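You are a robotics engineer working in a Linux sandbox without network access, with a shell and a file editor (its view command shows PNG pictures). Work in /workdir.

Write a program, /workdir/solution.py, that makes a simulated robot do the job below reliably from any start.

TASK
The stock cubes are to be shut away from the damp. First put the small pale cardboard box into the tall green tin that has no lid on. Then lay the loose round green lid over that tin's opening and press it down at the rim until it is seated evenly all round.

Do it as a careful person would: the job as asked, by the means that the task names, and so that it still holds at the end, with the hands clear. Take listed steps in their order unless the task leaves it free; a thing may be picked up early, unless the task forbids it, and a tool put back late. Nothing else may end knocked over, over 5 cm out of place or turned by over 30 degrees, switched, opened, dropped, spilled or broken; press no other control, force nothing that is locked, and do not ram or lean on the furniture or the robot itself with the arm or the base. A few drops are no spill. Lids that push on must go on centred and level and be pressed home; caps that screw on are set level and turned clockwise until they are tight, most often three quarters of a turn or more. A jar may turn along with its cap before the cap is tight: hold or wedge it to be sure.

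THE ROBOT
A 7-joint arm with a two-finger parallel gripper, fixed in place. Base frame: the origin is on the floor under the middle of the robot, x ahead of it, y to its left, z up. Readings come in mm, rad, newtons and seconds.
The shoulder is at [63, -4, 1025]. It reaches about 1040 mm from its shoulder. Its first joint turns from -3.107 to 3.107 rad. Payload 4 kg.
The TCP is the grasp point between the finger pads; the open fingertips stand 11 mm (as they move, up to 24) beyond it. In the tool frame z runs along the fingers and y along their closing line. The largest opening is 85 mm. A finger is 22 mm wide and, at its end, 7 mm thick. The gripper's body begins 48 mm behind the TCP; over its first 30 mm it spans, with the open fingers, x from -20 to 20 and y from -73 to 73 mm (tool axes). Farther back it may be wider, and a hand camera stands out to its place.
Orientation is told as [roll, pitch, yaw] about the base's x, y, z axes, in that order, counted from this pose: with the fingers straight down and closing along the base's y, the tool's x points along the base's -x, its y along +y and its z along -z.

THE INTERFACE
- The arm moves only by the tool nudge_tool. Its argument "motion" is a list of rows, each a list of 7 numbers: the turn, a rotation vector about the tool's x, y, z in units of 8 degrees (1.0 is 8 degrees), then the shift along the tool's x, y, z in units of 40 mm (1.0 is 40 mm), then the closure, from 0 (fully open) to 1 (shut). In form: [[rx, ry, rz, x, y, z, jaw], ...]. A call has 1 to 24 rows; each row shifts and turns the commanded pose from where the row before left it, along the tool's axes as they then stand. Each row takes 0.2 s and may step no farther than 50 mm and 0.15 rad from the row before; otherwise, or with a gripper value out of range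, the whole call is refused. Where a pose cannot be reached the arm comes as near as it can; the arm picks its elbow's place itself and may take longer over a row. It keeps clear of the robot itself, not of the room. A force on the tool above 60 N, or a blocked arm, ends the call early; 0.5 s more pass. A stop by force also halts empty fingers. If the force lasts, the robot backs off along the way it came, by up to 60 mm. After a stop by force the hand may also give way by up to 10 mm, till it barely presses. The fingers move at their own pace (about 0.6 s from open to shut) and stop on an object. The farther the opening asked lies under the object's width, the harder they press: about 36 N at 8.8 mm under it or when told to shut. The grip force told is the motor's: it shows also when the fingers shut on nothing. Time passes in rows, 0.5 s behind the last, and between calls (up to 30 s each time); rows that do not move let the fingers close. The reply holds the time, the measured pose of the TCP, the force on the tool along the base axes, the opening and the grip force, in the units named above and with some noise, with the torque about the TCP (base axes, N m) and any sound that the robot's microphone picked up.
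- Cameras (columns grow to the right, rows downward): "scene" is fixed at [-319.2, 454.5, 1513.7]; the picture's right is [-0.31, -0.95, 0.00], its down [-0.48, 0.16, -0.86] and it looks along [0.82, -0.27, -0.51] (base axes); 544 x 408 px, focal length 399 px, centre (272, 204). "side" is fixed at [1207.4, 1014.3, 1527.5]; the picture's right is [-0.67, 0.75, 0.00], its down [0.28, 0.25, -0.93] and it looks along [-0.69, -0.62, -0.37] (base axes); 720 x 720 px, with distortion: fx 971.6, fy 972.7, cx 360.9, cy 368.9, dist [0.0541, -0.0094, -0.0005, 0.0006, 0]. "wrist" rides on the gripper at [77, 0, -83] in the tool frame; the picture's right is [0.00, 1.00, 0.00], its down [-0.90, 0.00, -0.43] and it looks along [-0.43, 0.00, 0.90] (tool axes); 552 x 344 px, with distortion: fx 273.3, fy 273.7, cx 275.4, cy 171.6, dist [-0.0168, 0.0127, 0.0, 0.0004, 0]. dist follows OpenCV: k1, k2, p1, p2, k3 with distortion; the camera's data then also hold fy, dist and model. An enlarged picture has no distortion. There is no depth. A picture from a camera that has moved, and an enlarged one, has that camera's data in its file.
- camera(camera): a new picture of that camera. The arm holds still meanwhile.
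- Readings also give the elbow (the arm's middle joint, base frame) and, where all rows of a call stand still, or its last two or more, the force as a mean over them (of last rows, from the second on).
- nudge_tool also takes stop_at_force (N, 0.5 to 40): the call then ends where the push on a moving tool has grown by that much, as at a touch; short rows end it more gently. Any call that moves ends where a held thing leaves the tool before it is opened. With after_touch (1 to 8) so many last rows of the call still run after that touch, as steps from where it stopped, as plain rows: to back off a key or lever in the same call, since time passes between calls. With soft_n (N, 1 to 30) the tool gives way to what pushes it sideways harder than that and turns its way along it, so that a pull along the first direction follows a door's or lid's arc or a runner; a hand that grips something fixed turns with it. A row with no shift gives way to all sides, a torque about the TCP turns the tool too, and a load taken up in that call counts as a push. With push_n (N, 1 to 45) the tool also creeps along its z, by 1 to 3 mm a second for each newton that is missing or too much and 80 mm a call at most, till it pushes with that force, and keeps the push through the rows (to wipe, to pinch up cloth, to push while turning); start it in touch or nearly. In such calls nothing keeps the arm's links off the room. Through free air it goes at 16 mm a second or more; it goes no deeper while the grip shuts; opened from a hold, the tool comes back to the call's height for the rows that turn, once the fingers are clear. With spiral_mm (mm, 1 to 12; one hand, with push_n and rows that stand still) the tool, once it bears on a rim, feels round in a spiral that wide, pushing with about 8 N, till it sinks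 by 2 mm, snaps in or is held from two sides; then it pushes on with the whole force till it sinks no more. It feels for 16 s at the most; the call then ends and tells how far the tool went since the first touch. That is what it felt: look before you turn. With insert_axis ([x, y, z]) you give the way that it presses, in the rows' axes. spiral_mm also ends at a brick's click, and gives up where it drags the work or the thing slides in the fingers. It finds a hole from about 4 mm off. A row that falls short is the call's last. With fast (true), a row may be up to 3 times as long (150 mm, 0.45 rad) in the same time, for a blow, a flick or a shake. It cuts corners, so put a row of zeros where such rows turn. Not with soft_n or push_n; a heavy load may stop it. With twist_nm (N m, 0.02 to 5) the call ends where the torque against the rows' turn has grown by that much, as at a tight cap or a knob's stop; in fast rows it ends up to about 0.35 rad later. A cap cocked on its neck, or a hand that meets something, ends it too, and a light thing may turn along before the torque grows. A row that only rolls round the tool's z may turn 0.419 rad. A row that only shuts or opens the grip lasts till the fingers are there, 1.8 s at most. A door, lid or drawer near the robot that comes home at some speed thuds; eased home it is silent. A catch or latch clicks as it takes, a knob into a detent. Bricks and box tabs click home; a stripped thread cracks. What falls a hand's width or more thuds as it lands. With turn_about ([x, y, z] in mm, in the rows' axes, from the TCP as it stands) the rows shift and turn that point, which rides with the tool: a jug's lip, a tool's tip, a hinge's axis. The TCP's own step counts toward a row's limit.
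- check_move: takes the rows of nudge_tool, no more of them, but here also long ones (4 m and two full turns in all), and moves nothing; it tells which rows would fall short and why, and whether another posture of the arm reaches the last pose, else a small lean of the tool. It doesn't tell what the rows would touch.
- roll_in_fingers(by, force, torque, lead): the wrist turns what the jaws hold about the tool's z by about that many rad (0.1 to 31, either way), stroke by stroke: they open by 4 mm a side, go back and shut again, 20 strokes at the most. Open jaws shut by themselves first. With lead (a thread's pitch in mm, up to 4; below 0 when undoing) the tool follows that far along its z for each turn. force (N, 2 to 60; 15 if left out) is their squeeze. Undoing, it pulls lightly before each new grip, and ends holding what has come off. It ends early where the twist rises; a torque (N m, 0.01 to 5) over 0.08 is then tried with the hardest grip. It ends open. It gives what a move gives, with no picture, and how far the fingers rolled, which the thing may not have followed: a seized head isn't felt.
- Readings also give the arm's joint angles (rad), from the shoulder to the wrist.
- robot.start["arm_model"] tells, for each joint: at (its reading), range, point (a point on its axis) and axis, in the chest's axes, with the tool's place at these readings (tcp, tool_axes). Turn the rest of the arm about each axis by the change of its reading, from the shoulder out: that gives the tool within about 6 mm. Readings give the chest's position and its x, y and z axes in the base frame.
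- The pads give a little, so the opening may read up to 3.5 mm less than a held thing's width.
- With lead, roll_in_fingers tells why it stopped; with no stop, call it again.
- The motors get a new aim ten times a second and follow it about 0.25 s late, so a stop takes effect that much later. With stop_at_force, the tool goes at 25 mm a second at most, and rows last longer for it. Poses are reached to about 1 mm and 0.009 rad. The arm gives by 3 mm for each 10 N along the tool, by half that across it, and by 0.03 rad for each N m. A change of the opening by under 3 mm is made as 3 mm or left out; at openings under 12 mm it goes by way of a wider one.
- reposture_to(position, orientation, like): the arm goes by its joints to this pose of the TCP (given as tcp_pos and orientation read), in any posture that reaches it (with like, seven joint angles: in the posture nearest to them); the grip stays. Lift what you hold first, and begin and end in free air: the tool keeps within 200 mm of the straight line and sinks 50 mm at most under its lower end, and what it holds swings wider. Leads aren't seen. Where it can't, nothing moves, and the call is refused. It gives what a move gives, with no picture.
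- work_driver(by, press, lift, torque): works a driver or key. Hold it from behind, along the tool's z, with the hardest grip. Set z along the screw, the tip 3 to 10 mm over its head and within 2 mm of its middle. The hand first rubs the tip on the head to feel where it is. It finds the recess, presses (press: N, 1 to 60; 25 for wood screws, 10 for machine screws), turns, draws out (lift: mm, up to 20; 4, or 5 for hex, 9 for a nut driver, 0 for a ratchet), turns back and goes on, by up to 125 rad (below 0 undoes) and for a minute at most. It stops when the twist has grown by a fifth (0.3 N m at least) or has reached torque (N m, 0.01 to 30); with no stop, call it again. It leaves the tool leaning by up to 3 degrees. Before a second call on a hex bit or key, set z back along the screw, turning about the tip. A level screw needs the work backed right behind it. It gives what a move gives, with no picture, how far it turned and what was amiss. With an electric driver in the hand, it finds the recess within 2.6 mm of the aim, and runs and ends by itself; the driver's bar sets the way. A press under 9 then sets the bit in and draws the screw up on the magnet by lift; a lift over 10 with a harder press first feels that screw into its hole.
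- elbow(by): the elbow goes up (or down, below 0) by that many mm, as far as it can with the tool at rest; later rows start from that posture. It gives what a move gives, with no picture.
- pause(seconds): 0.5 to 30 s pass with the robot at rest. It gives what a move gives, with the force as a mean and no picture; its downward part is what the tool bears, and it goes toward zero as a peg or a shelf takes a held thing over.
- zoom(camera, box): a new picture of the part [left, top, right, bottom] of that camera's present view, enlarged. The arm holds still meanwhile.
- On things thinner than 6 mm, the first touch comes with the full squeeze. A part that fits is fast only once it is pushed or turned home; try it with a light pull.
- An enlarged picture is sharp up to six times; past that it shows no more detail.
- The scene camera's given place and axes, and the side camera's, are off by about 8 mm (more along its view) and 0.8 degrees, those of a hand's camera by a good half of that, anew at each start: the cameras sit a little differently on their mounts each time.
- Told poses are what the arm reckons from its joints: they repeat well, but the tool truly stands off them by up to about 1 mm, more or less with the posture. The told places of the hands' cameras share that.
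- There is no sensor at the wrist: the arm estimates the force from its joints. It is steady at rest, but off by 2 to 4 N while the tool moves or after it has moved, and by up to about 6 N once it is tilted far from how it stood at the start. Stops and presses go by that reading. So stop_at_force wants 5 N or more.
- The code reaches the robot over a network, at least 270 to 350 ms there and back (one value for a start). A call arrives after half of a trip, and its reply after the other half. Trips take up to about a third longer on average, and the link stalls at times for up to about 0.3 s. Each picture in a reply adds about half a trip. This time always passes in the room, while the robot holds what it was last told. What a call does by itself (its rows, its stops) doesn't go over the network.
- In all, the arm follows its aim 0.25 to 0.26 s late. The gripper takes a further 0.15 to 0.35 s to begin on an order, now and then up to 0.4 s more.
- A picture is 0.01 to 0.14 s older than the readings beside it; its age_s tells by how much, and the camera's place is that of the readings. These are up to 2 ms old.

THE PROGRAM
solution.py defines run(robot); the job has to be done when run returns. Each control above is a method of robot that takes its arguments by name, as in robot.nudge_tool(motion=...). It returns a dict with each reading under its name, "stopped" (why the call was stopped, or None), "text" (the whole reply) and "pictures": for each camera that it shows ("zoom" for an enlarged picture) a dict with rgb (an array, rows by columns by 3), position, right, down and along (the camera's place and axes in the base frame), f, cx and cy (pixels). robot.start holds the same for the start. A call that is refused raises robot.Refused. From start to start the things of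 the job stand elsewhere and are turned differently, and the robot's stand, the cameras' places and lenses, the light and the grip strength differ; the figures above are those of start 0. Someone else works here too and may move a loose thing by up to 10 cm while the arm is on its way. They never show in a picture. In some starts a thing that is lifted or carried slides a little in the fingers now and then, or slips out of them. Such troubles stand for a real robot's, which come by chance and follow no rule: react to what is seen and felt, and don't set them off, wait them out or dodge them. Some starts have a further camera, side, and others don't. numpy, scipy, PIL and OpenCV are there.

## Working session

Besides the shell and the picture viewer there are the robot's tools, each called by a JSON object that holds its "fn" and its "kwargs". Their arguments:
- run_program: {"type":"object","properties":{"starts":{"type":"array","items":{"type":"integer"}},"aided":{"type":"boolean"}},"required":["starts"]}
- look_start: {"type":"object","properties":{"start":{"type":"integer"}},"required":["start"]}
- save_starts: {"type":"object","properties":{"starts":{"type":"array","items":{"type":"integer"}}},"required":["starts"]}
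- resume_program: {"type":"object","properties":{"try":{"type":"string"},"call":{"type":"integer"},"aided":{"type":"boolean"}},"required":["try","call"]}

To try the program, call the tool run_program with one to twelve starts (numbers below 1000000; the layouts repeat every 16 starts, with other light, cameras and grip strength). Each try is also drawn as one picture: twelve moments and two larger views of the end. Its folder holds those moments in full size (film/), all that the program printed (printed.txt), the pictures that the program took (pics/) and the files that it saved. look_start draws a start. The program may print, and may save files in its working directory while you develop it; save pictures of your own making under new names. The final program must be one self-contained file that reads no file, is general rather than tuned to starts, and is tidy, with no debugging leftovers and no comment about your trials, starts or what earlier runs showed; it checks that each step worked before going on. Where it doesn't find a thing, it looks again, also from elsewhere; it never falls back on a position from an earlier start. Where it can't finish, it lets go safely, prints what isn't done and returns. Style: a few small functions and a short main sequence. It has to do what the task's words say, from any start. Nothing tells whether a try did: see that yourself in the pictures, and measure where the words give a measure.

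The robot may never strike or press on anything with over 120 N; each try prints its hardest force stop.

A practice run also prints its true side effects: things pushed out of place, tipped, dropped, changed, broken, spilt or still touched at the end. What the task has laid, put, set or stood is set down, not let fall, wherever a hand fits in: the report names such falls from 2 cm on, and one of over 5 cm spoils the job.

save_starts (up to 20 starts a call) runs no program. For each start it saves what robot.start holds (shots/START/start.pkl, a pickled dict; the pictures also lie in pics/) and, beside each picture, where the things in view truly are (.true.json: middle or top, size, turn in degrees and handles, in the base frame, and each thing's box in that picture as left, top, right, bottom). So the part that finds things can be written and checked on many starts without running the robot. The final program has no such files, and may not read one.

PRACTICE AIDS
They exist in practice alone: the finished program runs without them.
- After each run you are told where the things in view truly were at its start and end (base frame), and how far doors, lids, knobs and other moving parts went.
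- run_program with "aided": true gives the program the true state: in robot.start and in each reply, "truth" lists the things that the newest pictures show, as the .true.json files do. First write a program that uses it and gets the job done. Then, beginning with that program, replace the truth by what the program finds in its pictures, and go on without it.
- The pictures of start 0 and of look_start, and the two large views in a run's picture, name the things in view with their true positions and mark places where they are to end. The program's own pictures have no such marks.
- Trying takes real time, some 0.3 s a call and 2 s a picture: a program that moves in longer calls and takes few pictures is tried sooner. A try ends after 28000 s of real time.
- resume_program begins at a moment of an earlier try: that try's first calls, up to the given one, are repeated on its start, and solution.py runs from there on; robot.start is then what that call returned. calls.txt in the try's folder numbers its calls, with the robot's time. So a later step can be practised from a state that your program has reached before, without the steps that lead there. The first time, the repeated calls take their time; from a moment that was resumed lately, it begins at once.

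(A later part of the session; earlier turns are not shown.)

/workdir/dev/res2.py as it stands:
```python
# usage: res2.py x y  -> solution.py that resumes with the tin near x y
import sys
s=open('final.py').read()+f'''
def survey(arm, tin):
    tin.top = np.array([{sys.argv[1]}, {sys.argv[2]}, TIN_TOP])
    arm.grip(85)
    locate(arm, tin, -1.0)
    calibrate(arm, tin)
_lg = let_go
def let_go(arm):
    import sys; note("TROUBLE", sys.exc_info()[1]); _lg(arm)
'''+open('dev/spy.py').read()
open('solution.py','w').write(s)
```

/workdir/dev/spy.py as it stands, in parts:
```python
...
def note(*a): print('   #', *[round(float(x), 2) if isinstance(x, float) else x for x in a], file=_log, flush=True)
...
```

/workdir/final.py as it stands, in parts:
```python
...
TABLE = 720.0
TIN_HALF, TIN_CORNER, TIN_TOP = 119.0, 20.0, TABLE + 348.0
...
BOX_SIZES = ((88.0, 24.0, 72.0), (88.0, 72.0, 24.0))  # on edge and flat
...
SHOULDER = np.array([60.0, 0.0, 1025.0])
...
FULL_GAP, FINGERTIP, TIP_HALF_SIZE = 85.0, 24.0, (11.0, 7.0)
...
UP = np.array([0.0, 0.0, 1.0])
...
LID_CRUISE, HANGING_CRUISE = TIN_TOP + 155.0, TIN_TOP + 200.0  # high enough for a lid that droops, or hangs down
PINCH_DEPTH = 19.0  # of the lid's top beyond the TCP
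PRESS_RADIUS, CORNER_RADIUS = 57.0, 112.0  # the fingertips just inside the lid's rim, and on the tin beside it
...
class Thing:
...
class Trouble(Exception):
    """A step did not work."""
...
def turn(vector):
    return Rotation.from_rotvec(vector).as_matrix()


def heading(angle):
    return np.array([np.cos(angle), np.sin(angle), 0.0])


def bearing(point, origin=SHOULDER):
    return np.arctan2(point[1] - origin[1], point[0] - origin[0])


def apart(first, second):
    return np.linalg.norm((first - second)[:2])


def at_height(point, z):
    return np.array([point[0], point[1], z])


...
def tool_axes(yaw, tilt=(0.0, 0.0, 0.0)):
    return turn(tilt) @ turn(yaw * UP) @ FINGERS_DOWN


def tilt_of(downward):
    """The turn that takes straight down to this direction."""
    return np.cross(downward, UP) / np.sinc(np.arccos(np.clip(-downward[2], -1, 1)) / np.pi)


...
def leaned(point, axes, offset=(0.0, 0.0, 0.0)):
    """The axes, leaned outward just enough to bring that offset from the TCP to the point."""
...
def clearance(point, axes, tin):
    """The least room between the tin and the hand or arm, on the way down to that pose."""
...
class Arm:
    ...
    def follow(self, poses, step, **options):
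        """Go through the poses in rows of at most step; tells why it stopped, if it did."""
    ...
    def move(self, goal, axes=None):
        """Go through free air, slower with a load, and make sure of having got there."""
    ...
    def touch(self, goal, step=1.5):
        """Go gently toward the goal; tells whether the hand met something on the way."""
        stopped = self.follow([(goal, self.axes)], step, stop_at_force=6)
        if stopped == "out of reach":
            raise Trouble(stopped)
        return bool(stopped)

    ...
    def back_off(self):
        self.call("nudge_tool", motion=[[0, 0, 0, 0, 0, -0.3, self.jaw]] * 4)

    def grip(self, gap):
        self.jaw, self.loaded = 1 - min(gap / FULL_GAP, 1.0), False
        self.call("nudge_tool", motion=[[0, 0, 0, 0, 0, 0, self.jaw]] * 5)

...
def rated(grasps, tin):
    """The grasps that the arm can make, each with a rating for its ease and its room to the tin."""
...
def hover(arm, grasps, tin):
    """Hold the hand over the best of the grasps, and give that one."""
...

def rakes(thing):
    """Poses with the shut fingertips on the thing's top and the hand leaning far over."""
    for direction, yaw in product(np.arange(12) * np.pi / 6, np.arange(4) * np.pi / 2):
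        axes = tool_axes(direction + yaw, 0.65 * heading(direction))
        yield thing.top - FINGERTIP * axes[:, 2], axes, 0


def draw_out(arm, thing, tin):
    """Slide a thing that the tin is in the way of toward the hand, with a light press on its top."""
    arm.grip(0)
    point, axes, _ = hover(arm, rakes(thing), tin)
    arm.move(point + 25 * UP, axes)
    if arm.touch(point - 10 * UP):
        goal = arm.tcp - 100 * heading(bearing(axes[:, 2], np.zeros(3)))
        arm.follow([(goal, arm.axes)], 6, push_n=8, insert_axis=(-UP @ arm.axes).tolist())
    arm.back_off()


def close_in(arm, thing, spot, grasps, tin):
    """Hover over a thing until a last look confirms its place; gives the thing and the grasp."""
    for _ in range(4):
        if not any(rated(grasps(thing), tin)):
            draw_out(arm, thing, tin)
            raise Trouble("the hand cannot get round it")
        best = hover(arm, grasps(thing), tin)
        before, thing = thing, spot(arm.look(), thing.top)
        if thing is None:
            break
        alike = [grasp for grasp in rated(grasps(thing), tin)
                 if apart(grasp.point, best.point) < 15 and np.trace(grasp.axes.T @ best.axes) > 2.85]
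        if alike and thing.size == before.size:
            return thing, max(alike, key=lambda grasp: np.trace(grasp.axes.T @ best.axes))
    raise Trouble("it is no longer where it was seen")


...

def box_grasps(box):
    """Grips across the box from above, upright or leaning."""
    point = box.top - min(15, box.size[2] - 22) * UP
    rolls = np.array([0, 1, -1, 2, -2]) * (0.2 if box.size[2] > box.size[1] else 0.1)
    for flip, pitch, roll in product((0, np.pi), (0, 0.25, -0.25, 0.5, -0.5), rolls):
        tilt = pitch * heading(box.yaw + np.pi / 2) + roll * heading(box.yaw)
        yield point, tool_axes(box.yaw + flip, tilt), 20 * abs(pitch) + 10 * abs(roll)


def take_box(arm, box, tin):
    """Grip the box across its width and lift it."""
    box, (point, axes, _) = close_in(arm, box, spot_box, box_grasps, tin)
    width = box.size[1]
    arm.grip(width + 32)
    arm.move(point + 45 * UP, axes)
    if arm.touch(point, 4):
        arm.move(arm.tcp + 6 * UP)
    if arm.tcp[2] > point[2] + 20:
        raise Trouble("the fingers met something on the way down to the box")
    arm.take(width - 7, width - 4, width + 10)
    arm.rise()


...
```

View /workdir/runs/089_start1105/film.png

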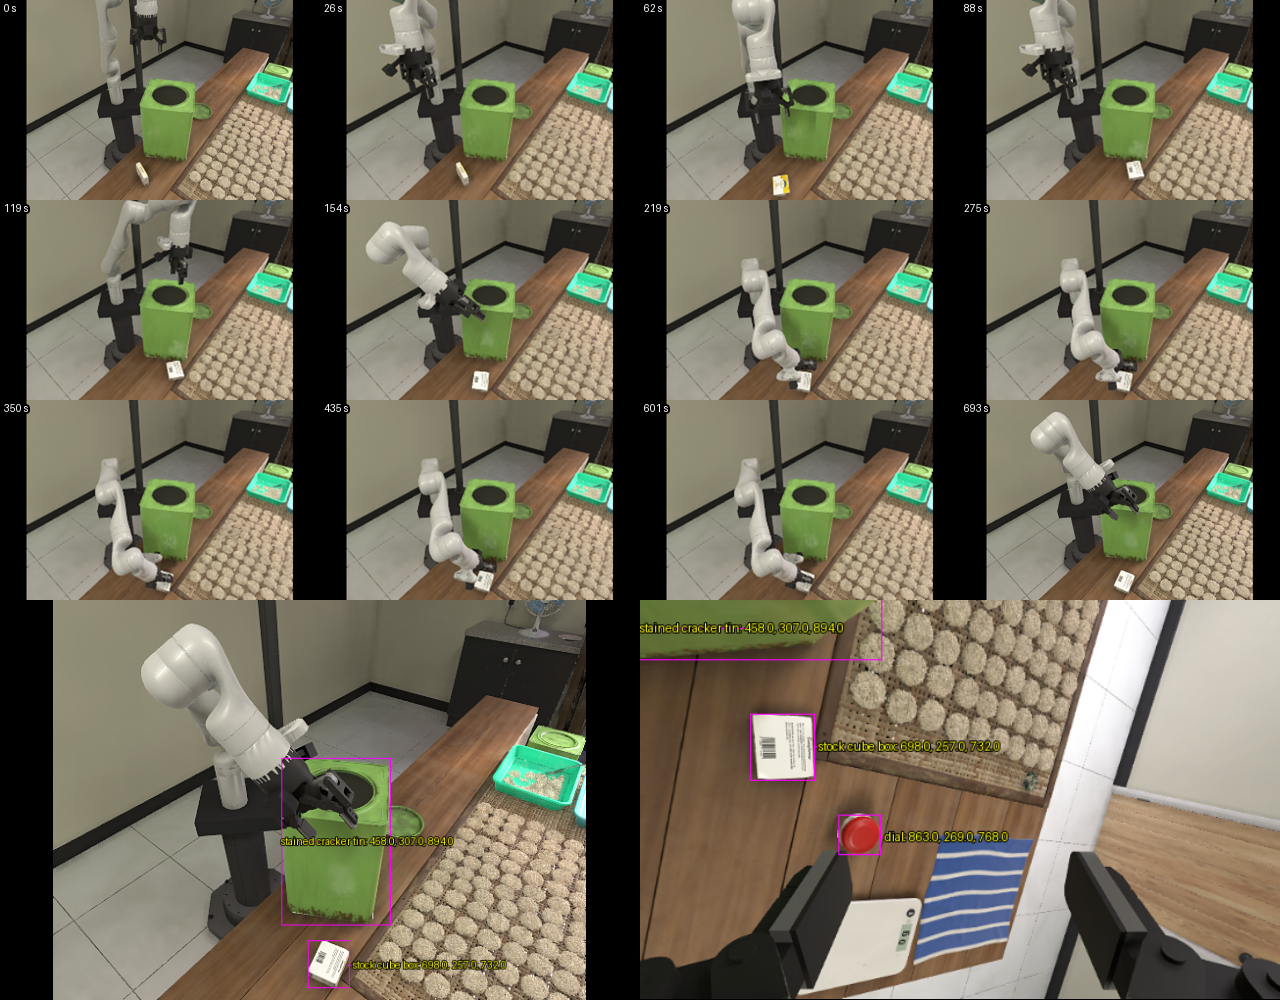

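```bash
cd /workdir; python3 - <<'E'
s=open('final.py').read()
def sub(a,b):
    global s
    assert s.count(a)==1,(a,s.count(a)); s=s.replace(a,b)
a=s.index('def rakes(thing)'); b=s.index('def close_in(')
s=s[:a]+'''def rakes(thing):
    """Poses with the shut fingertips on the thing's top and the hand leaning far over, best toward easy reach."""
    for direction, yaw in product(np.arange(24) * np.pi / 12, (0, np.pi)):
        axes = tool_axes(direction + yaw, 0.65 * heading(direction + np.pi / 2))
        end = thing.top + RAKE_LENGTH * heading(direction)
        yield thing.top - FINGERTIP * axes[:, 2], axes, abs(apart(end, SHOULDER) - EASY_REACH) / 2


def draw_out(arm, thing, tin):
    """Slide a thing toward the leaning hand, with a light press on its top."""
    arm.grip(0)
    point, axes, _ = hover(arm, rakes(thing), tin)
    arm.move(point + 25 * UP, axes)
    if arm.touch(point - 10 * UP):
        goal = arm.tcp + RAKE_LENGTH * heading(bearing(point - axes[:, 2], point))
        arm.follow([(goal, arm.axes)], 6, push_n=8, insert_axis=(-UP @ arm.axes).tolist())
    arm.back_off()


'''+s[b:]
a=s.index('def box_grasps(box)'); b=s.index('def take_box(')
s=s[:a]+'''def box_grasps(box):
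    """Grips across the box from above, upright or leaning, with both fingers down at its sides."""
    _, width, height = box.size
    point = box.top - min(15, height - 22) * UP
    for flip, pitch, roll in product((0, np.pi), (0, 0.25, -0.25, 0.5, -0.5), (0, 0.2, -0.2, 0.4, -0.4)):
        tilt = pitch * heading(box.yaw + np.pi / 2) + roll * heading(box.yaw)
        with suppress(OutOfReach):
            axes = leaned(point, tool_axes(box.yaw + flip, tilt))
            if abs(axes[2, 1]) * width < 0.65 * height:
                yield point, axes, 20 * abs(pitch) + 10 * abs(roll)


'''+s[b:]
sub("PINCH_DEPTH = 19.0 ","EASY_REACH, RAKE_LENGTH = 560.0, 80.0\nPINCH_DEPTH = 19.0 ")
open('final.py','w').write(s)
E
cat > dev/t_reach.py <<'E'
import sys; sys.path.insert(0,'.')
from final import *
from multiprocessing import Pool
def chain(box,tin):
    out=[]
    for n in range(4):
        if any(rated(box_grasps(box),tin)): return out,True
        r=max(rated(rakes(box),tin),key=lambda x:x.rating,default=None)
        if r is None: return out,False
        d=bearing(r.point-r.axes[:,2],r.point)
        step=RAKE_LENGTH*heading(d)
        try: c=int(clearance(r.point+step,r.axes,tin))
        except OutOfReach: c='x'
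        out.append(f'{(d-bearing(tin.top)+np.pi)%(2*np.pi)-np.pi:.1f}/{int(clearance(r.point,r.axes,tin))}/{c}')
        box=Thing(box.top+step,box.yaw,box.size)
    return out,False
def one(k):
    rng=np.random.default_rng(k)
    tin=Thing(np.array([[458,307,TIN_TOP],[595,293,TIN_TOP],[418,346,TIN_TOP],[507,244,TIN_TOP]][k%4]),rng.uniform(0,1.57))
    while True:
        a=rng.uniform(-2.4,-0.5); p=tin.top+rng.uniform(150,400)*heading(bearing(tin.top)+a)
        if np.abs((p-tin.top)@turn(tin.yaw*UP)).max()>119+45 and apart(p,tin.top)*np.cos(a)<190: break
    size=BOX_SIZES[int(k%16>=4)]
    box=Thing(at_height(p,TABLE+size[2]),rng.uniform(0,3.14),size)
    return size[2],round(a,1),int(apart(p,tin.top)),*chain(box,tin)
with Pool(8) as P: R=P.map(one,range(192))
print(np.mean([not r[3] and r[4] for r in R]),np.mean([r[4] for r in R]))
for r in R:
    if r[3] or not r[4]: print(int(r[0]),r[1],r[2],' '.join(r[3]),'' if r[4] else 'FAIL',end='; ')
tin=Thing(np.array([458,307,TIN_TOP]),np.radians(-17))
print(chain(Thing(np.array([648,315,TABLE+24.]),np.radians(3),BOX_SIZES[1]),tin))
E
python3 dev/t_reach.py
```

```text
0.9010416666666666 1.0
24 -0.6 197 -1.7/11/65 ; 24 -0.8 236 -2.6/38/34 ; 24 -1.2 182 -1.8/31/101 ; 24 -0.9 181 -2.0/12/77 ; 24 -1.0 232 -2.3/22/73 ; 24 -0.7 204 -2.1/25/52 ; 24 -0.7 210 -1.8/13/64 ; 24 -0.8 179 -1.8/34/94 ; 24 -0.9 317 -3.1/37/64 ; 24 -1.0 169 -1.7/27/88 ; 72 -0.8 168 -1.6/28/81 ; 24 -1.2 179 -1.7/29/103 ; 24 -0.6 219 -2.3/23/32 ; 24 -0.6 166 -1.6/12/52 -2.3/26/49 ; 24 -0.8 245 -2.6/32/14 ; 24 -1.0 265 -2.9/50/57 ; 24 -0.6 196 -2.1/11/56 ; 24 -1.4 168 -1.8/32/106 ; 24 -0.9 175 -1.5/8/82 ; (['-2.0/19/61'], True)
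```

```bash
cd /workdir; python3 dev/res2.py 458 307
```

```text
(no output)
```

{"fn": "resume_program", "kwargs": {"try": "088_start1105", "call": 47, "aided": true}}

```text
start 1105: the program ran to its end; ended at 469 s after 167 calls; force stops 0; side effects: none; picture: runs/090_start1105/film.png
truly, at the start (base frame, mm): stock cube box middle [660.0, 154.0, 756.0], turned -156.0 degrees; stained cracker tin middle [458.0, 307.0, 894.0], turned -17.0 degrees
truly, at the end (base frame, mm): stock cube box middle [461.0, 306.0, 736.0], turned 159.0 degrees; stained cracker tin middle [458.0, 307.0, 894.0], turned -16.0 degrees; stained tin lid middle [458.0, 307.0, 1066.0], turned -128.0 degrees
truly, parts that move: dial turns from 0 (shut) to 355 (open) degrees: 0 at the start, 0 to 0 on the way, 0 at the end
The box is in the tin, and the lid is seated all round.
```

```bash
cd /workdir; cp final_v1.py solution.py; d=$(ls -d runs/* | tail -1); echo $d; grep -E "draw_out|TROUBLE|stow_box.*camera|take/" $d/log.txt | sed -e 's/persist\/stow_box\///' -e "s/'insert_axis': \[[^]]*\]//" | cut -c1-230 | head -24
```

```text
runs/090_start1105
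16 search/look camera {'camera': 'wrist'}  [('box', [648.0, 315.0, 734.0], -177.0, 89), ('tin', [458.0, 307.0, 894.0], -17.0, 0)]
17 128.8 take_box/close_in/draw_out/grip nudge {'motion': 5} [625.3, 46.8, 1216.6] [-0.157, 0.114, 2.382] F [-2.0, -0.8, 0.8] gap 0.0 25.8 J [0.2, 0.6, 0.4, 0.5, -0.3, 1.9, -0.7]  
18 131.8 take_box/close_in/draw_out/hover/travel/move nudge {'motion': 9} [649.3, 301.5, 1167.7] [-0.22, -0.677, 1.97] F [0.5, -2.2, -0.4] gap 0.0 25.1 J [0.2, 0.8, 0.2, 0.5, -0.9, 1.8, -1.6]  
19 134.3 take_box/close_in/draw_out/hover/travel/move nudge {'motion': 8} [651.3, 301.7, 854.2] [-0.002, -0.653, 1.838] F [-0.4, -1.0, 0.6] gap 0.0 25.2 J [0.3, 1.1, 0.2, 1.0, -0.8, 1.3, -1.2]  
20 135.6 take_box/close_in/draw_out/move nudge {'motion': 2} [652.1, 300.2, 787.8] [0.004, -0.651, 1.827] F [-1.8, -0.2, 0.3] gap 0.0 24.8 J [0.2, 1.1, 0.2, 1.0, -0.8, 1.2, -1.1]  
21 139.6 take_box/close_in/draw_out/touch nudge {'motion': 24, 'stop_at_force': 6} [651.4, 300.8, 770.7] [0.004, -0.647, 1.827] F [-2.0, -1.3, 1.4] gap 0.0 24.8 J [0.2, 1.2, 0.2, 1.0, -0.9, 1.2, -1.1] stopped in row 15: the force 
22 143.2 take_box/close_in/draw_out nudge {'motion': 14, 'push_n': 8, } [673.3, 225.1, 769.2] [-0.003, -0.653, 1.833] F [-3.0, 1.7, 8.2] gap 0.0 21.1 J [0.1, 1.2, 0.2, 0.9, -0.8, 1.3, -1.0]  
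23 144.9 take_box/close_in/draw_out/back_off nudge {'motion': 4} [678.5, 195.1, 801.6] [0.002, -0.644, 1.829] F [-1.3, -3.0, -0.7] gap 0.0 24.6 J [0.1, 1.2, 0.2, 0.9, -0.8, 1.4, -1.0]  
   # TROUBLE the hand cannot get round it
28 search/look camera {'camera': 'wrist'}  [('box', [673.0, 248.0, 732.0], 156.0, 90), ('tin', [458.0, 307.0, 894.0], -17.0, 0)]
31 take_box/close_in/look camera {'camera': 'wrist'}  [('box', [673.0, 248.0, 732.0], 156.0, 90), ('tin', [458.0, 307.0, 894.0], -17.0, 0)]
35 171.4 take_box/take/grip nudge {'motion': 5} [674.9, 243.4, 744.7] [-0.197, -0.242, 2.749] F [-0.3, -4.0, 4.4] gap 73.6 29.2 J [0.3, 1.2, 0.2, 0.8, -0.5, 1.3, -0.5]  
   # TROUBLE the load slipped out of the fingers
41 search/look camera {'camera': 'wrist'}  [('box', [671.0, 251.0, 732.0], 156.0, 90), ('tin', [458.0, 307.0, 894.0], -17.0, 0)]
44 take_box/close_in/look camera {'camera': 'wrist'}  [('box', [671.0, 251.0, 732.0], 156.0, 90), ('tin', [458.0, 307.0, 894.0], -17.0, 0)]
48 199.5 take_box/take/grip nudge {'motion': 5} [672.7, 246.4, 745.2] [-0.201, -0.244, 2.747] F [-1.8, -2.0, 2.1] gap 73.6 29.8 J [0.3, 1.2, 0.2, 0.8, -0.5, 1.2, -0.5]  
52 put_in/locate/look camera {'camera': 'wrist'}  [('box', [439.0, 303.0, 1212.0], 152.0, 96), ('tin', [458.0, 307.0, 894.0], -17.0, 0)]
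61 look_down/look camera {'camera': 'wrist'}  [('box', [461.0, 306.0, 736.0], 159.0, 90), ('tin', [458.0, 307.0, 894.0], -17.0, 0)]
   # TROUBLE the fingers did not come down astride the lid's rim
87 291.2 persist/shut_tin/take_lid/pinch/take/grip nudge {'motion': 5} [181.0, 643.0, 745.8] [0.002, -0.002, -2.661] F [-0.2, -1.0, 2.5] gap 7.0 30.6 J [1.4, 1.1, -0.1, 0.9, 0.1, 1.1, -0.9]  
```

```bash
cd /workdir; python3 - <<'E'
s=open('final.py').read()
def sub(a,b):
    global s
    assert s.count(a)==1,(a,s.count(a)); s=s.replace(a,b)
sub('''    """Hover over a thing until a last look confirms its place; gives the thing and the grasp."""
    for _ in range(4):
        if not any(rated(grasps(thing), tin)):
            draw_out(arm, thing, tin)
            raise Trouble("the hand cannot get round it")
''','''    """Hover over a thing until a last look confirms its place; gives the thing and the grasp."""
    for _ in range(4):
        if not any(rated(grasps(thing), tin)):
            draw_out(arm, thing, tin)
            raise Trouble("it lay where the hand could not grip it")
''')
open('final.py','w').write(s)
E
cp final.py final_v2.py; cp final.py solution.py; awk 'length>120' solution.py; wc -l solution.py; sed -n '/^def rated/,/^def put_in/p' solution.py
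```

```text
875 solution.py
def rated(grasps, tin):
    """The grasps that the arm can make, each with a rating for its ease and its room to the tin."""
    for point, axes, awkward in grasps:
        with suppress(OutOfReach):
            axes = leaned(point, axes)
            room = clearance(point, axes, tin)
            if room > 4 and abs(last_joint(point, yaw_of(axes))) < 2.8:
                yield Grasp(point, axes, min(room, 30) + min(room, 60) / 20 - awkward - 40 * abs(axes[2, 1]))


def hover(arm, grasps, tin):
    """Hold the hand over the best of the grasps, and give that one."""
    best = max(rated(grasps, tin), key=lambda grasp: grasp.rating, default=None)
    if best is None:
        raise Trouble("the hand cannot get at it")
    arm.travel(best.point + 90 * UP, best.axes)
    return best


def rakes(thing):
    """Poses with the shut fingertips on the thing's top and the hand leaning far over, best toward easy reach."""
    for direction, yaw in product(np.arange(24) * np.pi / 12, (0, np.pi)):
        axes = tool_axes(direction + yaw, 0.65 * heading(direction + np.pi / 2))
        end = thing.top + RAKE_LENGTH * heading(direction)
        yield thing.top - FINGERTIP * axes[:, 2], axes, abs(apart(end, SHOULDER) - EASY_REACH) / 2


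def draw_out(arm, thing, tin):
    """Slide a thing toward the leaning hand, with a light press on its top."""
    arm.grip(0)
    point, axes, _ = hover(arm, rakes(thing), tin)
    arm.move(point + 25 * UP, axes)
    if arm.touch(point - 10 * UP):
        goal = arm.tcp + RAKE_LENGTH * heading(bearing(point - axes[:, 2], point))
        arm.follow([(goal, arm.axes)], 6, push_n=8, insert_axis=(-UP @ arm.axes).tolist())
    arm.back_off()


def close_in(arm, thing, spot, grasps, tin):
    """Hover over a thing until a last look confirms its place; gives the thing and the grasp."""
    for _ in range(4):
        if not any(rated(grasps(thing), tin)):
            draw_out(arm, thing, tin)
            raise Trouble("it lay where the hand could not grip it")
        best = hover(arm, grasps(thing), tin)
        before, thing = thing, spot(arm.look(), thing.top)
        if thing is None:
            break
        alike = [grasp for grasp in rated(grasps(thing), tin)
                 if apart(grasp.point, best.point) < 15 and np.trace(grasp.axes.T @ best.axes) > 2.85]
        if alike and thing.size == before.size:
            return thing, max(alike, key=lambda grasp: np.trace(grasp.axes.T @ best.axes))
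    raise Trouble("it is no longer where it was seen")


# ---------------------------------------------------------------- the box

def box_grasps(box):
    """Grips across the box from above, upright or leaning, with both fingers down at its sides."""
    _, width, height = box.size
    point = box.top - min(15, height - 22) * UP
    for flip, pitch, roll in product((0, np.pi), (0, 0.25, -0.25, 0.5, -0.5), (0, 0.2, -0.2, 0.4, -0.4)):
        tilt = pitch * heading(box.yaw + np.pi / 2) + roll * heading(box.yaw)
        with suppress(OutOfReach):
            axes = leaned(point, tool_axes(box.yaw + flip, tilt))
            if abs(axes[2, 1]) * width < 0.65 * height:
                yield point, axes, 20 * abs(pitch) + 10 * abs(roll)


def take_box(arm, box, tin):
    """Grip the box across its width and lift it."""
    box, (point, axes, _) = close_in(arm, box, spot_box, box_grasps, tin)
    width = box.size[1]
    arm.grip(width + 32)
    arm.move(point + 45 * UP, axes)
    if arm.touch(point, 4):
        arm.move(arm.tcp + 6 * UP)
    if arm.tcp[2] > point[2] + 20:
        raise Trouble("the fingers met something on the way down to the box")
    arm.take(width - 7, width - 4, width + 10)
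    arm.rise()


def put_in(arm, tin):
```

{"fn": "run_program", "kwargs": {"starts": [2111,2112,2113,2114,2115,2116,2117,2118,2119,2120,2121,2122]}}

```text
start 2111: the program ran to its end; ended at 407 s after 193 calls; force stops 0; side effects: cake broken; picture: runs/091_start2111/film.png
truly, at the start (base frame, mm): stock cube box middle [637.0, 173.0, 756.0], turned 145.0 degrees; stained cracker tin middle [465.0, 342.0, 894.0], turned -31.0 degrees
truly, at the end (base frame, mm): stock cube box middle [553.0, 369.0, 766.0], turned -179.0 degrees; stained cracker tin middle [569.0, 364.0, 900.0], turned -6.0 degrees; stained tin lid middle [563.0, 358.0, 1073.0], turned 110.0 degrees
truly, parts that move: dial turns from 0 (shut) to 355 (open) degrees: 0 at the start, 0 to 0 on the way, 0 at the end
The box is in the tin, and the lid is seated all round.

start 2112: the program ran to its end; ended at 291 s after 132 calls; force stops 1, the hardest at 60 N; side effects: none; picture: runs/091_start2112/film.png
truly, at the start (base frame, mm): stock cube box middle [550.0, 127.0, 756.0], turned -119.0 degrees; stained cracker tin middle [482.0, 329.0, 895.0], turned -65.0 degrees
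truly, at the end (base frame, mm): stock cube box middle [478.0, 331.0, 761.0], turned -28.0 degrees; stained cracker tin middle [483.0, 329.0, 895.0], turned -65.0 degrees; stained tin lid middle [481.0, 328.0, 1068.0], turned -127.0 degrees
truly, parts that move: dial turns from 0 (shut) to 355 (open) degrees: 0 at the start, 0 to 0 on the way, 0 at the end
The box is in the tin, and the lid is seated all round.

start 2113: the program ran to its end; ended at 269 s after 129 calls; force stops 0; side effects: none; picture: runs/091_start2113/film.png
truly, at the start (base frame, mm): stock cube box middle [660.0, 154.0, 756.0], turned -156.0 degrees; stained cracker tin middle [458.0, 307.0, 894.0], turned -17.0 degrees
truly, at the end (base frame, mm): stock cube box middle [457.0, 307.0, 760.0], turned 155.0 degrees; stained cracker tin middle [458.0, 307.0, 894.0], turned -16.0 degrees; stained tin lid middle [458.0, 307.0, 1066.0], turned -127.0 degrees
truly, parts that move: dial turns from 0 (shut) to 355 (open) degrees: 0 at the start, 0 to 0 on the way, 0 at the end
The box is in the tin, and the lid is seated all round.

start 2114: the program ran to its end; ended at 266 s after 128 calls; force stops 0; side effects: none; picture: runs/091_start2114/film.png
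truly, at the start (base frame, mm): stock cube box middle [576.0, 213.0, 756.0], turned -34.0 degrees; stained cracker tin middle [453.0, 382.0, 894.0], turned 135.0 degrees
truly, at the end (base frame, mm): stock cube box middle [454.0, 374.0, 760.0], turned -19.0 degrees; stained cracker tin middle [453.0, 382.0, 894.0], turned 135.0 degrees; stained tin lid middle [453.0, 382.0, 1066.0], turned -120.0 degrees
truly, parts that move: dial turns from 0 (shut) to 355 (open) degrees: 0 at the start, 0 to 0 on the way, 0 at the end
The box is in the tin, and the lid is seated all round.

start 2115: the program ran to its end; ended at 299 s after 139 calls; force stops 0; side effects: none; picture: runs/091_start2115/film.png
truly, at the start (base frame, mm): stock cube box middle [598.0, 64.0, 756.0], turned 178.0 degrees; stained cracker tin middle [453.0, 247.0, 894.0], turned 165.0 degrees
truly, at the end (base frame, mm): stock cube box middle [456.0, 245.0, 736.0], turned 146.0 degrees; stained cracker tin middle [454.0, 247.0, 894.0], turned 165.0 degrees; stained tin lid middle [454.0, 247.0, 1066.0], turned -133.0 degrees
truly, parts that move: dial turns from 0 (shut) to 355 (open) degrees: 0 at the start, 0 to 0 on the way, 0 at the end
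The box is in the tin, and the lid is seated all round.

start 2116: the program ran to its end; ended at 273 s after 128 calls; force stops 0; side effects: none; picture: runs/091_start2116/film.png
truly, at the start (base frame, mm): stock cube box middle [712.0, 149.0, 756.0], turned -12.0 degrees; stained cracker tin middle [480.0, 231.0, 894.0], turned -132.0 degrees
truly, at the end (base frame, mm): stock cube box middle [477.0, 232.0, 760.0], turned -37.0 degrees; stained cracker tin middle [480.0, 231.0, 894.0], turned -132.0 degrees; stained tin lid middle [481.0, 232.0, 1066.0], turned -136.0 degrees
truly, parts that move: dial turns from 0 (shut) to 355 (open) degrees: 0 at the start, 0 to 0 on the way, 0 at the end
The box is in the tin, and the lid is seated all round.

start 2117: the program ran to its end; ended at 333 s after 164 calls; force stops 0; side effects: none; picture: runs/091_start2117/film.png
truly, at the start (base frame, mm): stock cube box middle [583.0, 63.0, 756.0], turned -57.0 degrees; stained cracker tin middle [467.0, 281.0, 894.0], turned -56.0 degrees
truly, at the end (base frame, mm): stock cube box middle [475.0, 274.0, 760.0], turned -31.0 degrees; stained cracker tin middle [468.0, 281.0, 894.0], turned -56.0 degrees; stained tin lid middle [468.0, 281.0, 1066.0], turned -130.0 degrees
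truly, parts that move: dial turns from 0 (shut) to 355 (open) degrees: 0 at the start, 0 to 0 on the way, 0 at the end
The box is in the tin, and the lid is seated all round.

start 2118: the program ran to its end; ended at 280 s after 128 calls; force stops 0; side effects: none; picture: runs/091_start2118/film.png
truly, at the start (base frame, mm): stock cube box middle [570.0, 115.0, 756.0], turned 32.0 degrees; stained cracker tin middle [426.0, 328.0, 894.0], turned 153.0 degrees
truly, at the end (base frame, mm): stock cube box middle [422.0, 330.0, 760.0], turned -27.0 degrees; stained cracker tin middle [426.0, 328.0, 894.0], turned 153.0 degrees; stained tin lid middle [426.0, 328.0, 1066.0], turned -123.0 degrees
truly, parts that move: dial turns from 0 (shut) to 355 (open) degrees: 0 at the start, 0 to 0 on the way, 0 at the end
The box is in the tin, and the lid is seated all round.

start 2119: the program ran to its end; ended at 321 s after 154 calls; force stops 1, the hardest at 60 N; side effects: none; picture: runs/091_start2119/film.png
truly, at the start (base frame, mm): stock cube box middle [683.0, 219.0, 756.0], turned -29.0 degrees; stained cracker tin middle [364.0, 371.0, 894.0], turned -146.0 degrees
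truly, at the end (base frame, mm): stock cube box middle [363.0, 389.0, 736.0], turned -34.0 degrees; stained cracker tin middle [364.0, 371.0, 894.0], turned -146.0 degrees; stained tin lid middle [364.0, 372.0, 1066.0], turned -114.0 degrees
truly, parts that move: dial turns from 0 (shut) to 355 (open) degrees: 0 at the start, 0 to 0 on the way, 0 at the end
The box is in the tin, and the lid is seated all round.

start 2120: the program ran to its end; ended at 277 s after 130 calls; force stops 0; side effects: none; picture: runs/091_start2120/film.png
truly, at the start (base frame, mm): stock cube box middle [687.0, 169.0, 756.0], turned -117.0 degrees; stained cracker tin middle [507.0, 330.0, 894.0], turned -22.0 degrees
truly, at the end (base frame, mm): stock cube box middle [472.0, 344.0, 760.0], turned 145.0 degrees; stained cracker tin middle [507.0, 330.0, 894.0], turned -22.0 degrees; stained tin lid middle [507.0, 330.0, 1066.0], turned -127.0 degrees
truly, parts that move: dial turns from 0 (shut) to 355 (open) degrees: 0 at the start, 0 to 0 on the way, 0 at the end
The box is in the tin, and the lid is seated all round.

start 2121: the program ran to its end; ended at 374 s after 169 calls; force stops 1, the hardest at 60 N; side effects: none; picture: runs/091_start2121/film.png
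truly, at the start (base frame, mm): stock cube box middle [798.0, 116.0, 756.0], turned -28.0 degrees; stained cracker tin middle [566.0, 330.0, 895.0], turned -54.0 degrees
truly, at the end (base frame, mm): stock cube box middle [588.0, 317.0, 761.0], turned 150.0 degrees; stained cracker tin middle [566.0, 329.0, 895.0], turned -54.0 degrees; stained tin lid middle [564.0, 328.0, 1068.0], turned 168.0 degrees
truly, parts that move: dial turns from 0 (shut) to 355 (open) degrees: 0 at the start, 0 to 0 on the way, 0 at the end; kitchen scale tare button slides from 0 (shut) to 2 (open) mm: -0 at the start, -0 to -0 on the way, -0 at the end
The box is in the tin, and the lid is seated all round.

start 2122: the program ran to its end; ended at 279 s after 138 calls; force stops 0; side effects: none; picture: runs/091_start2122/film.png
truly, at the start (base frame, mm): stock cube box middle [710.0, 215.0, 758.0], turned -75.0 degrees; stained cracker tin middle [432.0, 276.0, 894.0], turned 46.0 degrees
truly, at the end (base frame, mm): stock cube box middle [421.0, 281.0, 760.0], turned -28.0 degrees; stained cracker tin middle [432.0, 277.0, 894.0], turned 46.0 degrees; stained tin lid middle [432.0, 277.0, 1066.0], turned -128.0 degrees
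truly, parts that move: dial turns from 0 (shut) to 355 (open) degrees: 0 at the start, 0 to 0 on the way, 0 at the end
The box is in the tin, and the lid is seated all round.
```

View /workdir/runs/091_start2111/film.png

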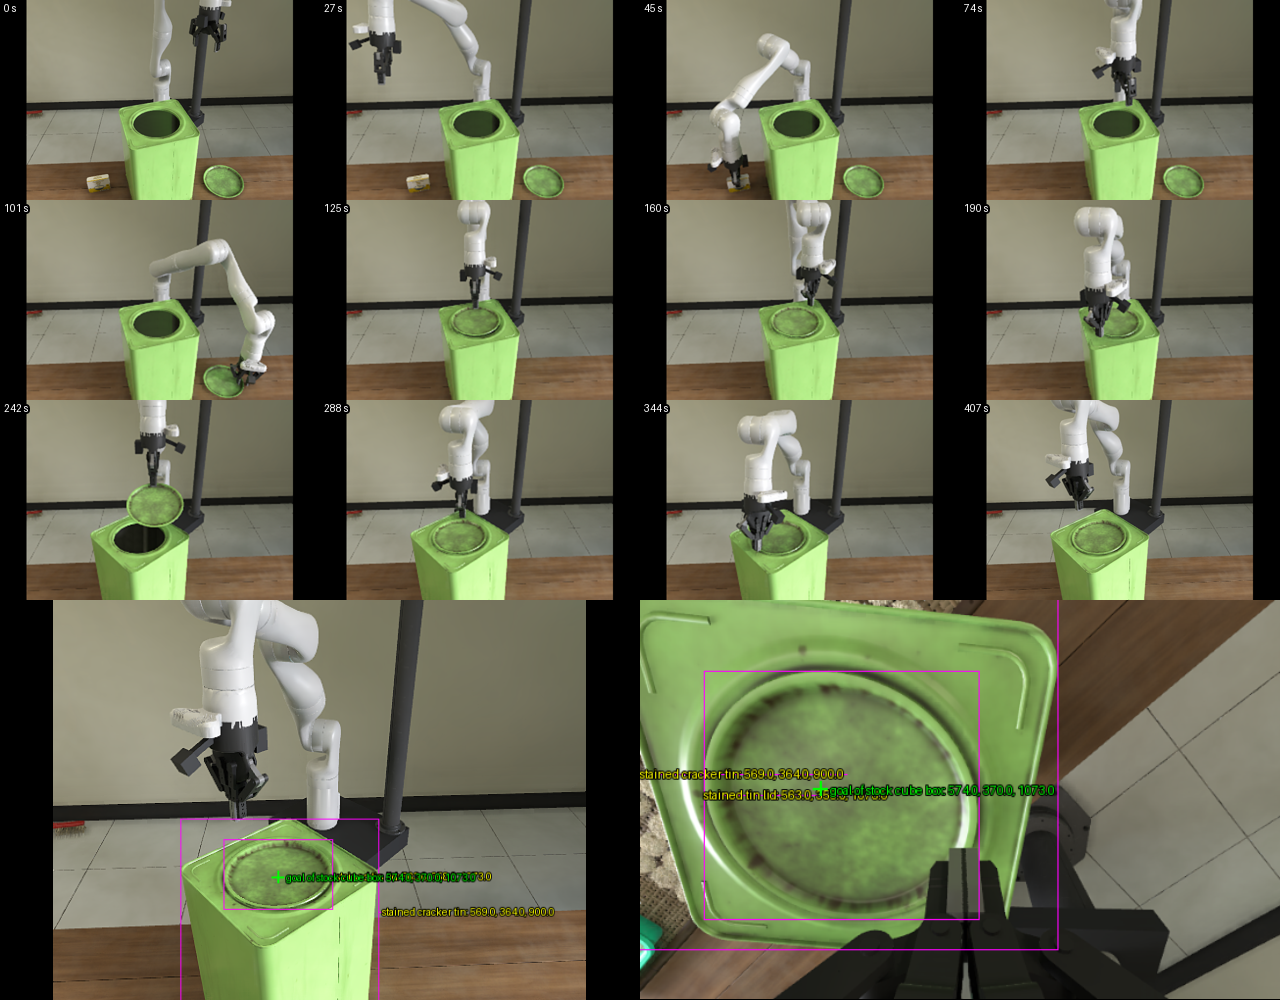

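```bash
cd /workdir; (cat final.py; cat <<'E'
_lg = let_go
def let_go(arm):
    import sys; note("TROUBLE", sys.exc_info()[1]); _lg(arm)
_sh = spot_held_lid
def spot_held_lid(*a):
    m, n = _sh(*a); note("held", m, np.degrees(tilt_of(n * [1, 1, -1]))); return m, n
E
cat dev/spy.py) > dev/dbg_solution.py; cp dev/dbg_solution.py solution.py; grep -n camera runs/091_start2111/calls.txt | tr '\n' ';'
```

```text
3:3 4.6 s camera;5:5 6.2 s camera;7:7 10.2 s camera;10:10 15.8 s camera;13:13 21.4 s camera;17:17 28.4 s camera;22:22 35.6 s camera;29:29 53.6 s camera;38:38 72.4 s camera;42:42 81.6 s camera;44:44 85.3 s camera;47:47 92.7 s camera;57:57 117.8 s camera;58:58 118.4 s camera;67:67 133.8 s camera;114:114 242.7 s camera;115:115 243.3 s camera;117:117 245.5 s camera;118:118 246.1 s camera;127:127 261.2 s camera;
```

{"fn": "run_program", "kwargs": {"starts": [2111], "aided": true}}

```text
start 2111: the program ran to its end; ended at 271 s after 128 calls; force stops 0; side effects: none; picture: runs/092_start2111/film.png
truly, at the start (base frame, mm): stock cube box middle [637.0, 173.0, 756.0], turned 145.0 degrees; stained cracker tin middle [465.0, 342.0, 894.0], turned -31.0 degrees
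truly, at the end (base frame, mm): stock cube box middle [462.0, 344.0, 760.0], turned 155.0 degrees; stained cracker tin middle [465.0, 342.0, 894.0], turned -31.0 degrees; stained tin lid middle [466.0, 342.0, 1066.0], turned -123.0 degrees
truly, parts that move: dial turns from 0 (shut) to 355 (open) degrees: 0 at the start, 0 to 0 on the way, 0 at the end
The box is in the tin, and the lid is seated all round.
```

```bash
cd /workdir; cp final_v2.py solution.py; d=$(ls -d runs/* | tail -1); echo $d; grep -E "TROUBLE|shut_tin.*camera|# held|heard" $d/log.txt | sed -e 's/persist\/shut_tin\///' -e "s/'insert_axis': \[[^]]*\]//"  -e "s/('box'[^)]*), //" | cut -c1-230 | head -40
```

```text
runs/092_start2111
31 62.0 persist/stow_box/put_in/release/grip nudge {'motion': 5} [465.0, 342.9, 998.3] [0.002, -0.004, 2.702] F [1.2, -0.8, 0.1] gap 35.9 0.1 J [0.8, 0.6, 0.2, 1.2, -0.1, 1.3, -1.0]  ['heard: thud']
39 lid_on/look_down/look camera {'camera': 'wrist'}  [('tin', [465.0, 342.0, 894.0], -31.0, 0)]
41 search/look camera {'camera': 'wrist'}  [('tin', [465.0, 342.0, 894.0], -31.0, 0)]
44 take_lid/close_in/look camera {'camera': 'wrist'}  [('tin', [465.0, 342.0, 894.0], -31.0, 0), ('lid', [255.0, 537.0, 724.0], 135.0, 0)]
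54 put_on/locate/look camera {'camera': 'wrist'}  [('tin', [465.0, 342.0, 894.0], -31.0, 0), ('lid', [518.0, 379.0, 1199.0], -125.0, 5)]
55 put_on/look camera {'camera': 'wrist'}  [('tin', [465.0, 342.0, 894.0], -31.0, 0), ('lid', [518.0, 379.0, 1198.0], -125.0, 5)]
   # held [ 3.77 79.6  34.03] [-10.49   0.59   0.  ]
64 lid_on/look_down/look camera {'camera': 'wrist'}  [('tin', [465.0, 342.0, 894.0], -31.0, 0), ('lid', [466.0, 342.0, 1068.0], -123.0, 0)]
95 200.3 seat_lid/press/back_off nudge {'motion': 4} [524.3, 343.4, 1130.8] [0.002, 0.002, -1.571] F [-0.7, -0.3, -0.3] gap 0.0 24.8 J [0.6, 0.7, -0.2, 0.5, 0.1, 1.9, 0.9]  ['heard: snap']
```

```bash
cd /workdir; ls runs/091_start2111 runs/091_start2111/film; sed -n 84,118p runs/091_start2111/calls.txt | tr '\n' ';'; ls runs/091_start2111/pics | tr '\n' ' '
```

```text
runs/091_start2111:
calls.txt
film
film.png
pics
printed.txt
solution.py

runs/091_start2111/film:
00_0s.png
01_27s.png
02_45s.png
03_74s.png
04_101s.png
05_125s.png
06_160s.png
07_190s.png
08_242s.png
09_288s.png
10_344s.png
11_407s.png
84 176.2 s nudge_tool;85 180.1 s nudge_tool;86 181.2 s nudge_tool;87 185.2 s nudge_tool;88 187.7 s nudge_tool;89 188.7 s nudge_tool;90 189.7 s nudge_tool;91 192.6 s nudge_tool;92 193.6 s nudge_tool;93 196.4 s nudge_tool;94 198.1 s nudge_tool;95 199.1 s nudge_tool;96 204.8 s nudge_tool;97 206.4 s nudge_tool;98 207.5 s elbow;99 210.0 s nudge_tool;100 211.2 s nudge_tool;101 212.4 s elbow;102 216.2 s nudge_tool;103 218.4 s nudge_tool;104 220.7 s nudge_tool;105 222.2 s nudge_tool;106 225.8 s nudge_tool;107 228.2 s nudge_tool;108 229.8 s nudge_tool;109 230.9 s nudge_tool;110 232.0 s nudge_tool;111 233.1 s nudge_tool;112 238.7 s nudge_tool;113 242.3 s nudge_tool;114 242.7 s camera;115 243.3 s camera;116 245.1 s nudge_tool;117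 245.5 s camera;118 246.1 s camera;000_scene.json 000_scene.png 000_side.json 000_side.png 000_wrist.json 000_wrist.png 003_wrist.json 003_wrist.png 006_wrist.json 006_wrist.png 008_wrist.json 008_wrist.png 012_wrist.json 012_wrist.png 016_wrist.json 016_wrist.png 021_wrist.json 021_wrist.png 027_wrist.json 027_wrist.png 037_wrist.json 037_wrist.png 048_wrist.json 048_wrist.png 054_wrist.json 054_wrist.png 056_wrist.json 056_wrist.png 061_wrist.json 061_wrist.png 074_wrist.json 074_wrist.png 075_wrist.json 075_wrist.png 086_wrist.json 086_wrist.png 143_wrist.json 143_wrist.png 144_scene.json 144_scene.png 146_wrist.json 146_wrist.png 147_wrist.json 147_wrist.png 157_wrist.json 157_wrist.png 
```

```bash
cd /workdir; cat > solution.py <<'E'
def run(robot):
    s = robot.start
    print({k: s.get(k) for k in ("time", "tcp_pos", "orientation", "finger_gap", "force", "joint angles", "elbow", "stopped")})
    r = robot.camera(camera="scene")
    robot.camera(camera="side") if False else None
    print([(t["name"][-7:], t.get("centre"), t.get("yaw"), t.get("tilt")) for t in r["truth"] if t["name"].endswith(("tin", "lid"))])
E
```

```text
(no output)
```

{"fn": "resume_program", "kwargs": {"try": "091_start2111", "call": 95, "aided": true}}

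```text
start 2111: the program ran to its end; ended at 200 s after 1 calls; force stops 0; side effects: none; picture: runs/093_start2111/film.png
truly, at the start (base frame, mm): stock cube box middle [637.0, 173.0, 756.0], turned 145.0 degrees; stained cracker tin middle [465.0, 342.0, 894.0], turned -31.0 degrees
truly, at the end (base frame, mm): stock cube box middle [462.0, 344.0, 760.0], turned 155.0 degrees; stained cracker tin middle [465.0, 342.0, 894.0], turned -31.0 degrees; stained tin lid middle [467.0, 339.0, 1070.0], turned -125.0 degrees
{'time': 199.1, 'tcp_pos': [506.2, 302.3, 1167.7], 'orientation': [-0.002, 0.004, -2.354], 'finger_gap': 0.0, 'force': [1.6, 0.5, 0.0], 'joint angles': [0.585, 0.616, -0.023, 0.6, 0.012, 1.92, 0.188], 'elbow': [266.1, 129.8, 1368.2], 'stopped': None}
[('ker tin', [465.0, 342.0, 894.0], -31.0, 0), ('tin lid', [467.0, 339.0, 1070.0], -125.0, 2)]
```

{"fn": "resume_program", "kwargs": {"try": "091_start2111", "call": 101, "aided": true}}

```text
start 2111: the program ran to its end; ended at 213 s after 1 calls; force stops 0; side effects: none; picture: runs/094_start2111/film.png
truly, at the start (base frame, mm): stock cube box middle [637.0, 173.0, 756.0], turned 145.0 degrees; stained cracker tin middle [465.0, 342.0, 894.0], turned -31.0 degrees
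truly, at the end (base frame, mm): stained cracker tin middle [465.0, 342.0, 894.0], turned -31.0 degrees; stained tin lid middle [467.0, 339.0, 1070.0], turned -125.0 degrees; drying rice cake middle [680.0, 417.0, 728.0], turned 59.0 degrees; drying rice cake middle [636.0, 461.0, 727.0], turned -159.0 degrees; drying rice cake middle [722.0, 375.0, 727.0], turned -56.0 degrees; drying rice cake middle [591.0, 507.0, 727.0], turned 109.0 degrees
{'time': 212.4, 'tcp_pos': [538.7, 298.4, 1112.4], 'orientation': [-0.002, -0.002, 1.049], 'finger_gap': 27.9, 'force': [1.0, -0.6, 0.3], 'joint angles': [0.712, 0.661, 0.428, 0.73, -0.264, 1.787, -2.519], 'elbow': [261.1, 165.8, 1355.2], 'stopped': None}
[('ker tin', [465.0, 342.0, 894.0], -31.0, 0), ('tin lid', [467.0, 339.0, 1070.0], -125.0, 2)]
```

{"fn": "resume_program", "kwargs": {"try": "091_start2111", "call": 107, "aided": true}}

```text
start 2111: the program ran to its end; ended at 229 s after 1 calls; force stops 0; side effects: old tin/cap is still touched; picture: runs/095_start2111/film.png
truly, at the start (base frame, mm): stock cube box middle [637.0, 173.0, 756.0], turned 145.0 degrees; stained cracker tin middle [465.0, 342.0, 894.0], turned -31.0 degrees
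truly, at the end (base frame, mm): stained cracker tin middle [467.0, 338.0, 894.0], turned -31.0 degrees; stained tin lid middle [469.0, 334.0, 1069.0], turned -121.0 degrees; drying rice cake middle [680.0, 417.0, 728.0], turned 59.0 degrees; drying rice cake middle [636.0, 461.0, 727.0], turned -159.0 degrees; drying rice cake middle [722.0, 375.0, 727.0], turned -56.0 degrees; drying rice cake middle [591.0, 507.0, 727.0], turned 109.0 degrees; drying rice cake middle [723.0, 461.0, 727.0], turned -147.0 degrees; drying rice cake middle [546.0, 551.0, 727.0], turned 153.0 degrees; drying rice cake middle [770.0, 414.0, 728.0], turned -167.0 degrees
{'time': 228.2, 'tcp_pos': [547.1, 319.6, 1093.2], 'orientation': [0.007, 0.0, 1.3], 'finger_gap': 7.6, 'force': [-0.4, 2.3, 0.6], 'joint angles': [0.7, 0.717, 0.372, 0.677, -0.251, 1.78, -2.307], 'elbow': [276.9, 175.1, 1339.9], 'stopped': None}
[('ker tin', [467.0, 338.0, 894.0], -31.0, 0), ('tin lid', [469.0, 334.0, 1069.0], -121.0, 3)]
```

{"fn": "resume_program", "kwargs": {"try": "091_start2111", "call": 111, "aided": true}}

```text
start 2111: the program ran to its end; ended at 234 s after 1 calls; force stops 0; side effects: old tin was pushed out of place; old tin/cap is still touched; picture: runs/096_start2111/film.png
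truly, at the start (base frame, mm): stock cube box middle [637.0, 173.0, 756.0], turned 145.0 degrees; stained cracker tin middle [465.0, 342.0, 894.0], turned -31.0 degrees
truly, at the end (base frame, mm): stock cube box middle [555.0, 372.0, 767.0], turned -178.0 degrees; stained cracker tin middle [569.0, 366.0, 902.0], turned -5.0 degrees; stained tin lid middle [481.0, 334.0, 1110.0], turned -119.0 degrees
{'time': 233.1, 'tcp_pos': [548.3, 319.7, 1167.1], 'orientation': [-0.058, -0.063, 1.304], 'finger_gap': 7.1, 'force': [0.9, 0.5, 0.5], 'joint angles': [0.672, 0.698, 0.37, 0.463, -0.264, 1.916, -2.335], 'elbow': [277.1, 164.8, 1346.2], 'stopped': None}
[('ker tin', [569.0, 366.0, 902.0], -5.0, 3), ('tin lid', [481.0, 334.0, 1110.0], -119.0, 26)]
```

```bash
cd /workdir; cp solution.py dev/probe.py; cp final_v2.py solution.py
```

```text
(no output)
```

```bash
cd /workdir; cp dev/probe.py solution.py
```

```text
(no output)
```

{"fn": "resume_program", "kwargs": {"try": "091_start2111", "call": 108, "aided": true}}

```text
start 2111: the program ran to its end; ended at 231 s after 1 calls; force stops 0; side effects: old tin was pushed out of place; old tin/cap is still touched; picture: runs/097_start2111/film.png
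truly, at the start (base frame, mm): stock cube box middle [637.0, 173.0, 756.0], turned 145.0 degrees; stained cracker tin middle [465.0, 342.0, 894.0], turned -31.0 degrees
truly, at the end (base frame, mm): stock cube box middle [571.0, 318.0, 797.0], turned 156.0 degrees; stained cracker tin middle [540.0, 324.0, 927.0], turned -30.0 degrees; stained tin lid middle [484.0, 331.0, 1112.0], turned -118.0 degrees
{'time': 229.8, 'tcp_pos': [547.9, 317.8, 1175.7], 'orientation': [-0.063, -0.073, 1.309], 'finger_gap': 7.1, 'force': [2.5, 1.7, 1.4], 'joint angles': [0.663, 0.693, 0.367, 0.443, -0.271, 1.93, -2.33], 'elbow': [277.1, 161.8, 1347.2], 'stopped': None}
[('ker tin', [540.0, 324.0, 927.0], -30.0, 17), ('tin lid', [484.0, 331.0, 1112.0], -118.0, 31)]
```

{"fn": "resume_program", "kwargs": {"try": "091_start2111", "call": 109, "aided": true}}

```text
start 2111: the program ran to its end; ended at 232 s after 1 calls; force stops 0; side effects: old tin was pushed out of place; old tin/cap is still touched; picture: runs/098_start2111/film.png
truly, at the start (base frame, mm): stock cube box middle [637.0, 173.0, 756.0], turned 145.0 degrees; stained cracker tin middle [465.0, 342.0, 894.0], turned -31.0 degrees
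truly, at the end (base frame, mm): stock cube box middle [547.0, 374.0, 770.0], turned -178.0 degrees; stained cracker tin middle [566.0, 363.0, 904.0], turned -4.0 degrees; stained tin lid middle [478.0, 334.0, 1107.0], turned -119.0 degrees
{'time': 230.9, 'tcp_pos': [547.5, 320.3, 1167.8], 'orientation': [-0.054, -0.071, 1.302], 'finger_gap': 7.1, 'force': [3.2, 1.4, 1.7], 'joint angles': [0.67, 0.691, 0.367, 0.473, -0.269, 1.909, -2.335], 'elbow': [275.1, 162.8, 1347.2], 'stopped': None}
[('ker tin', [526.0, 348.0, 927.0], -18.0, 18), ('tin lid', [480.0, 335.0, 1108.0], -119.0, 27)]
```

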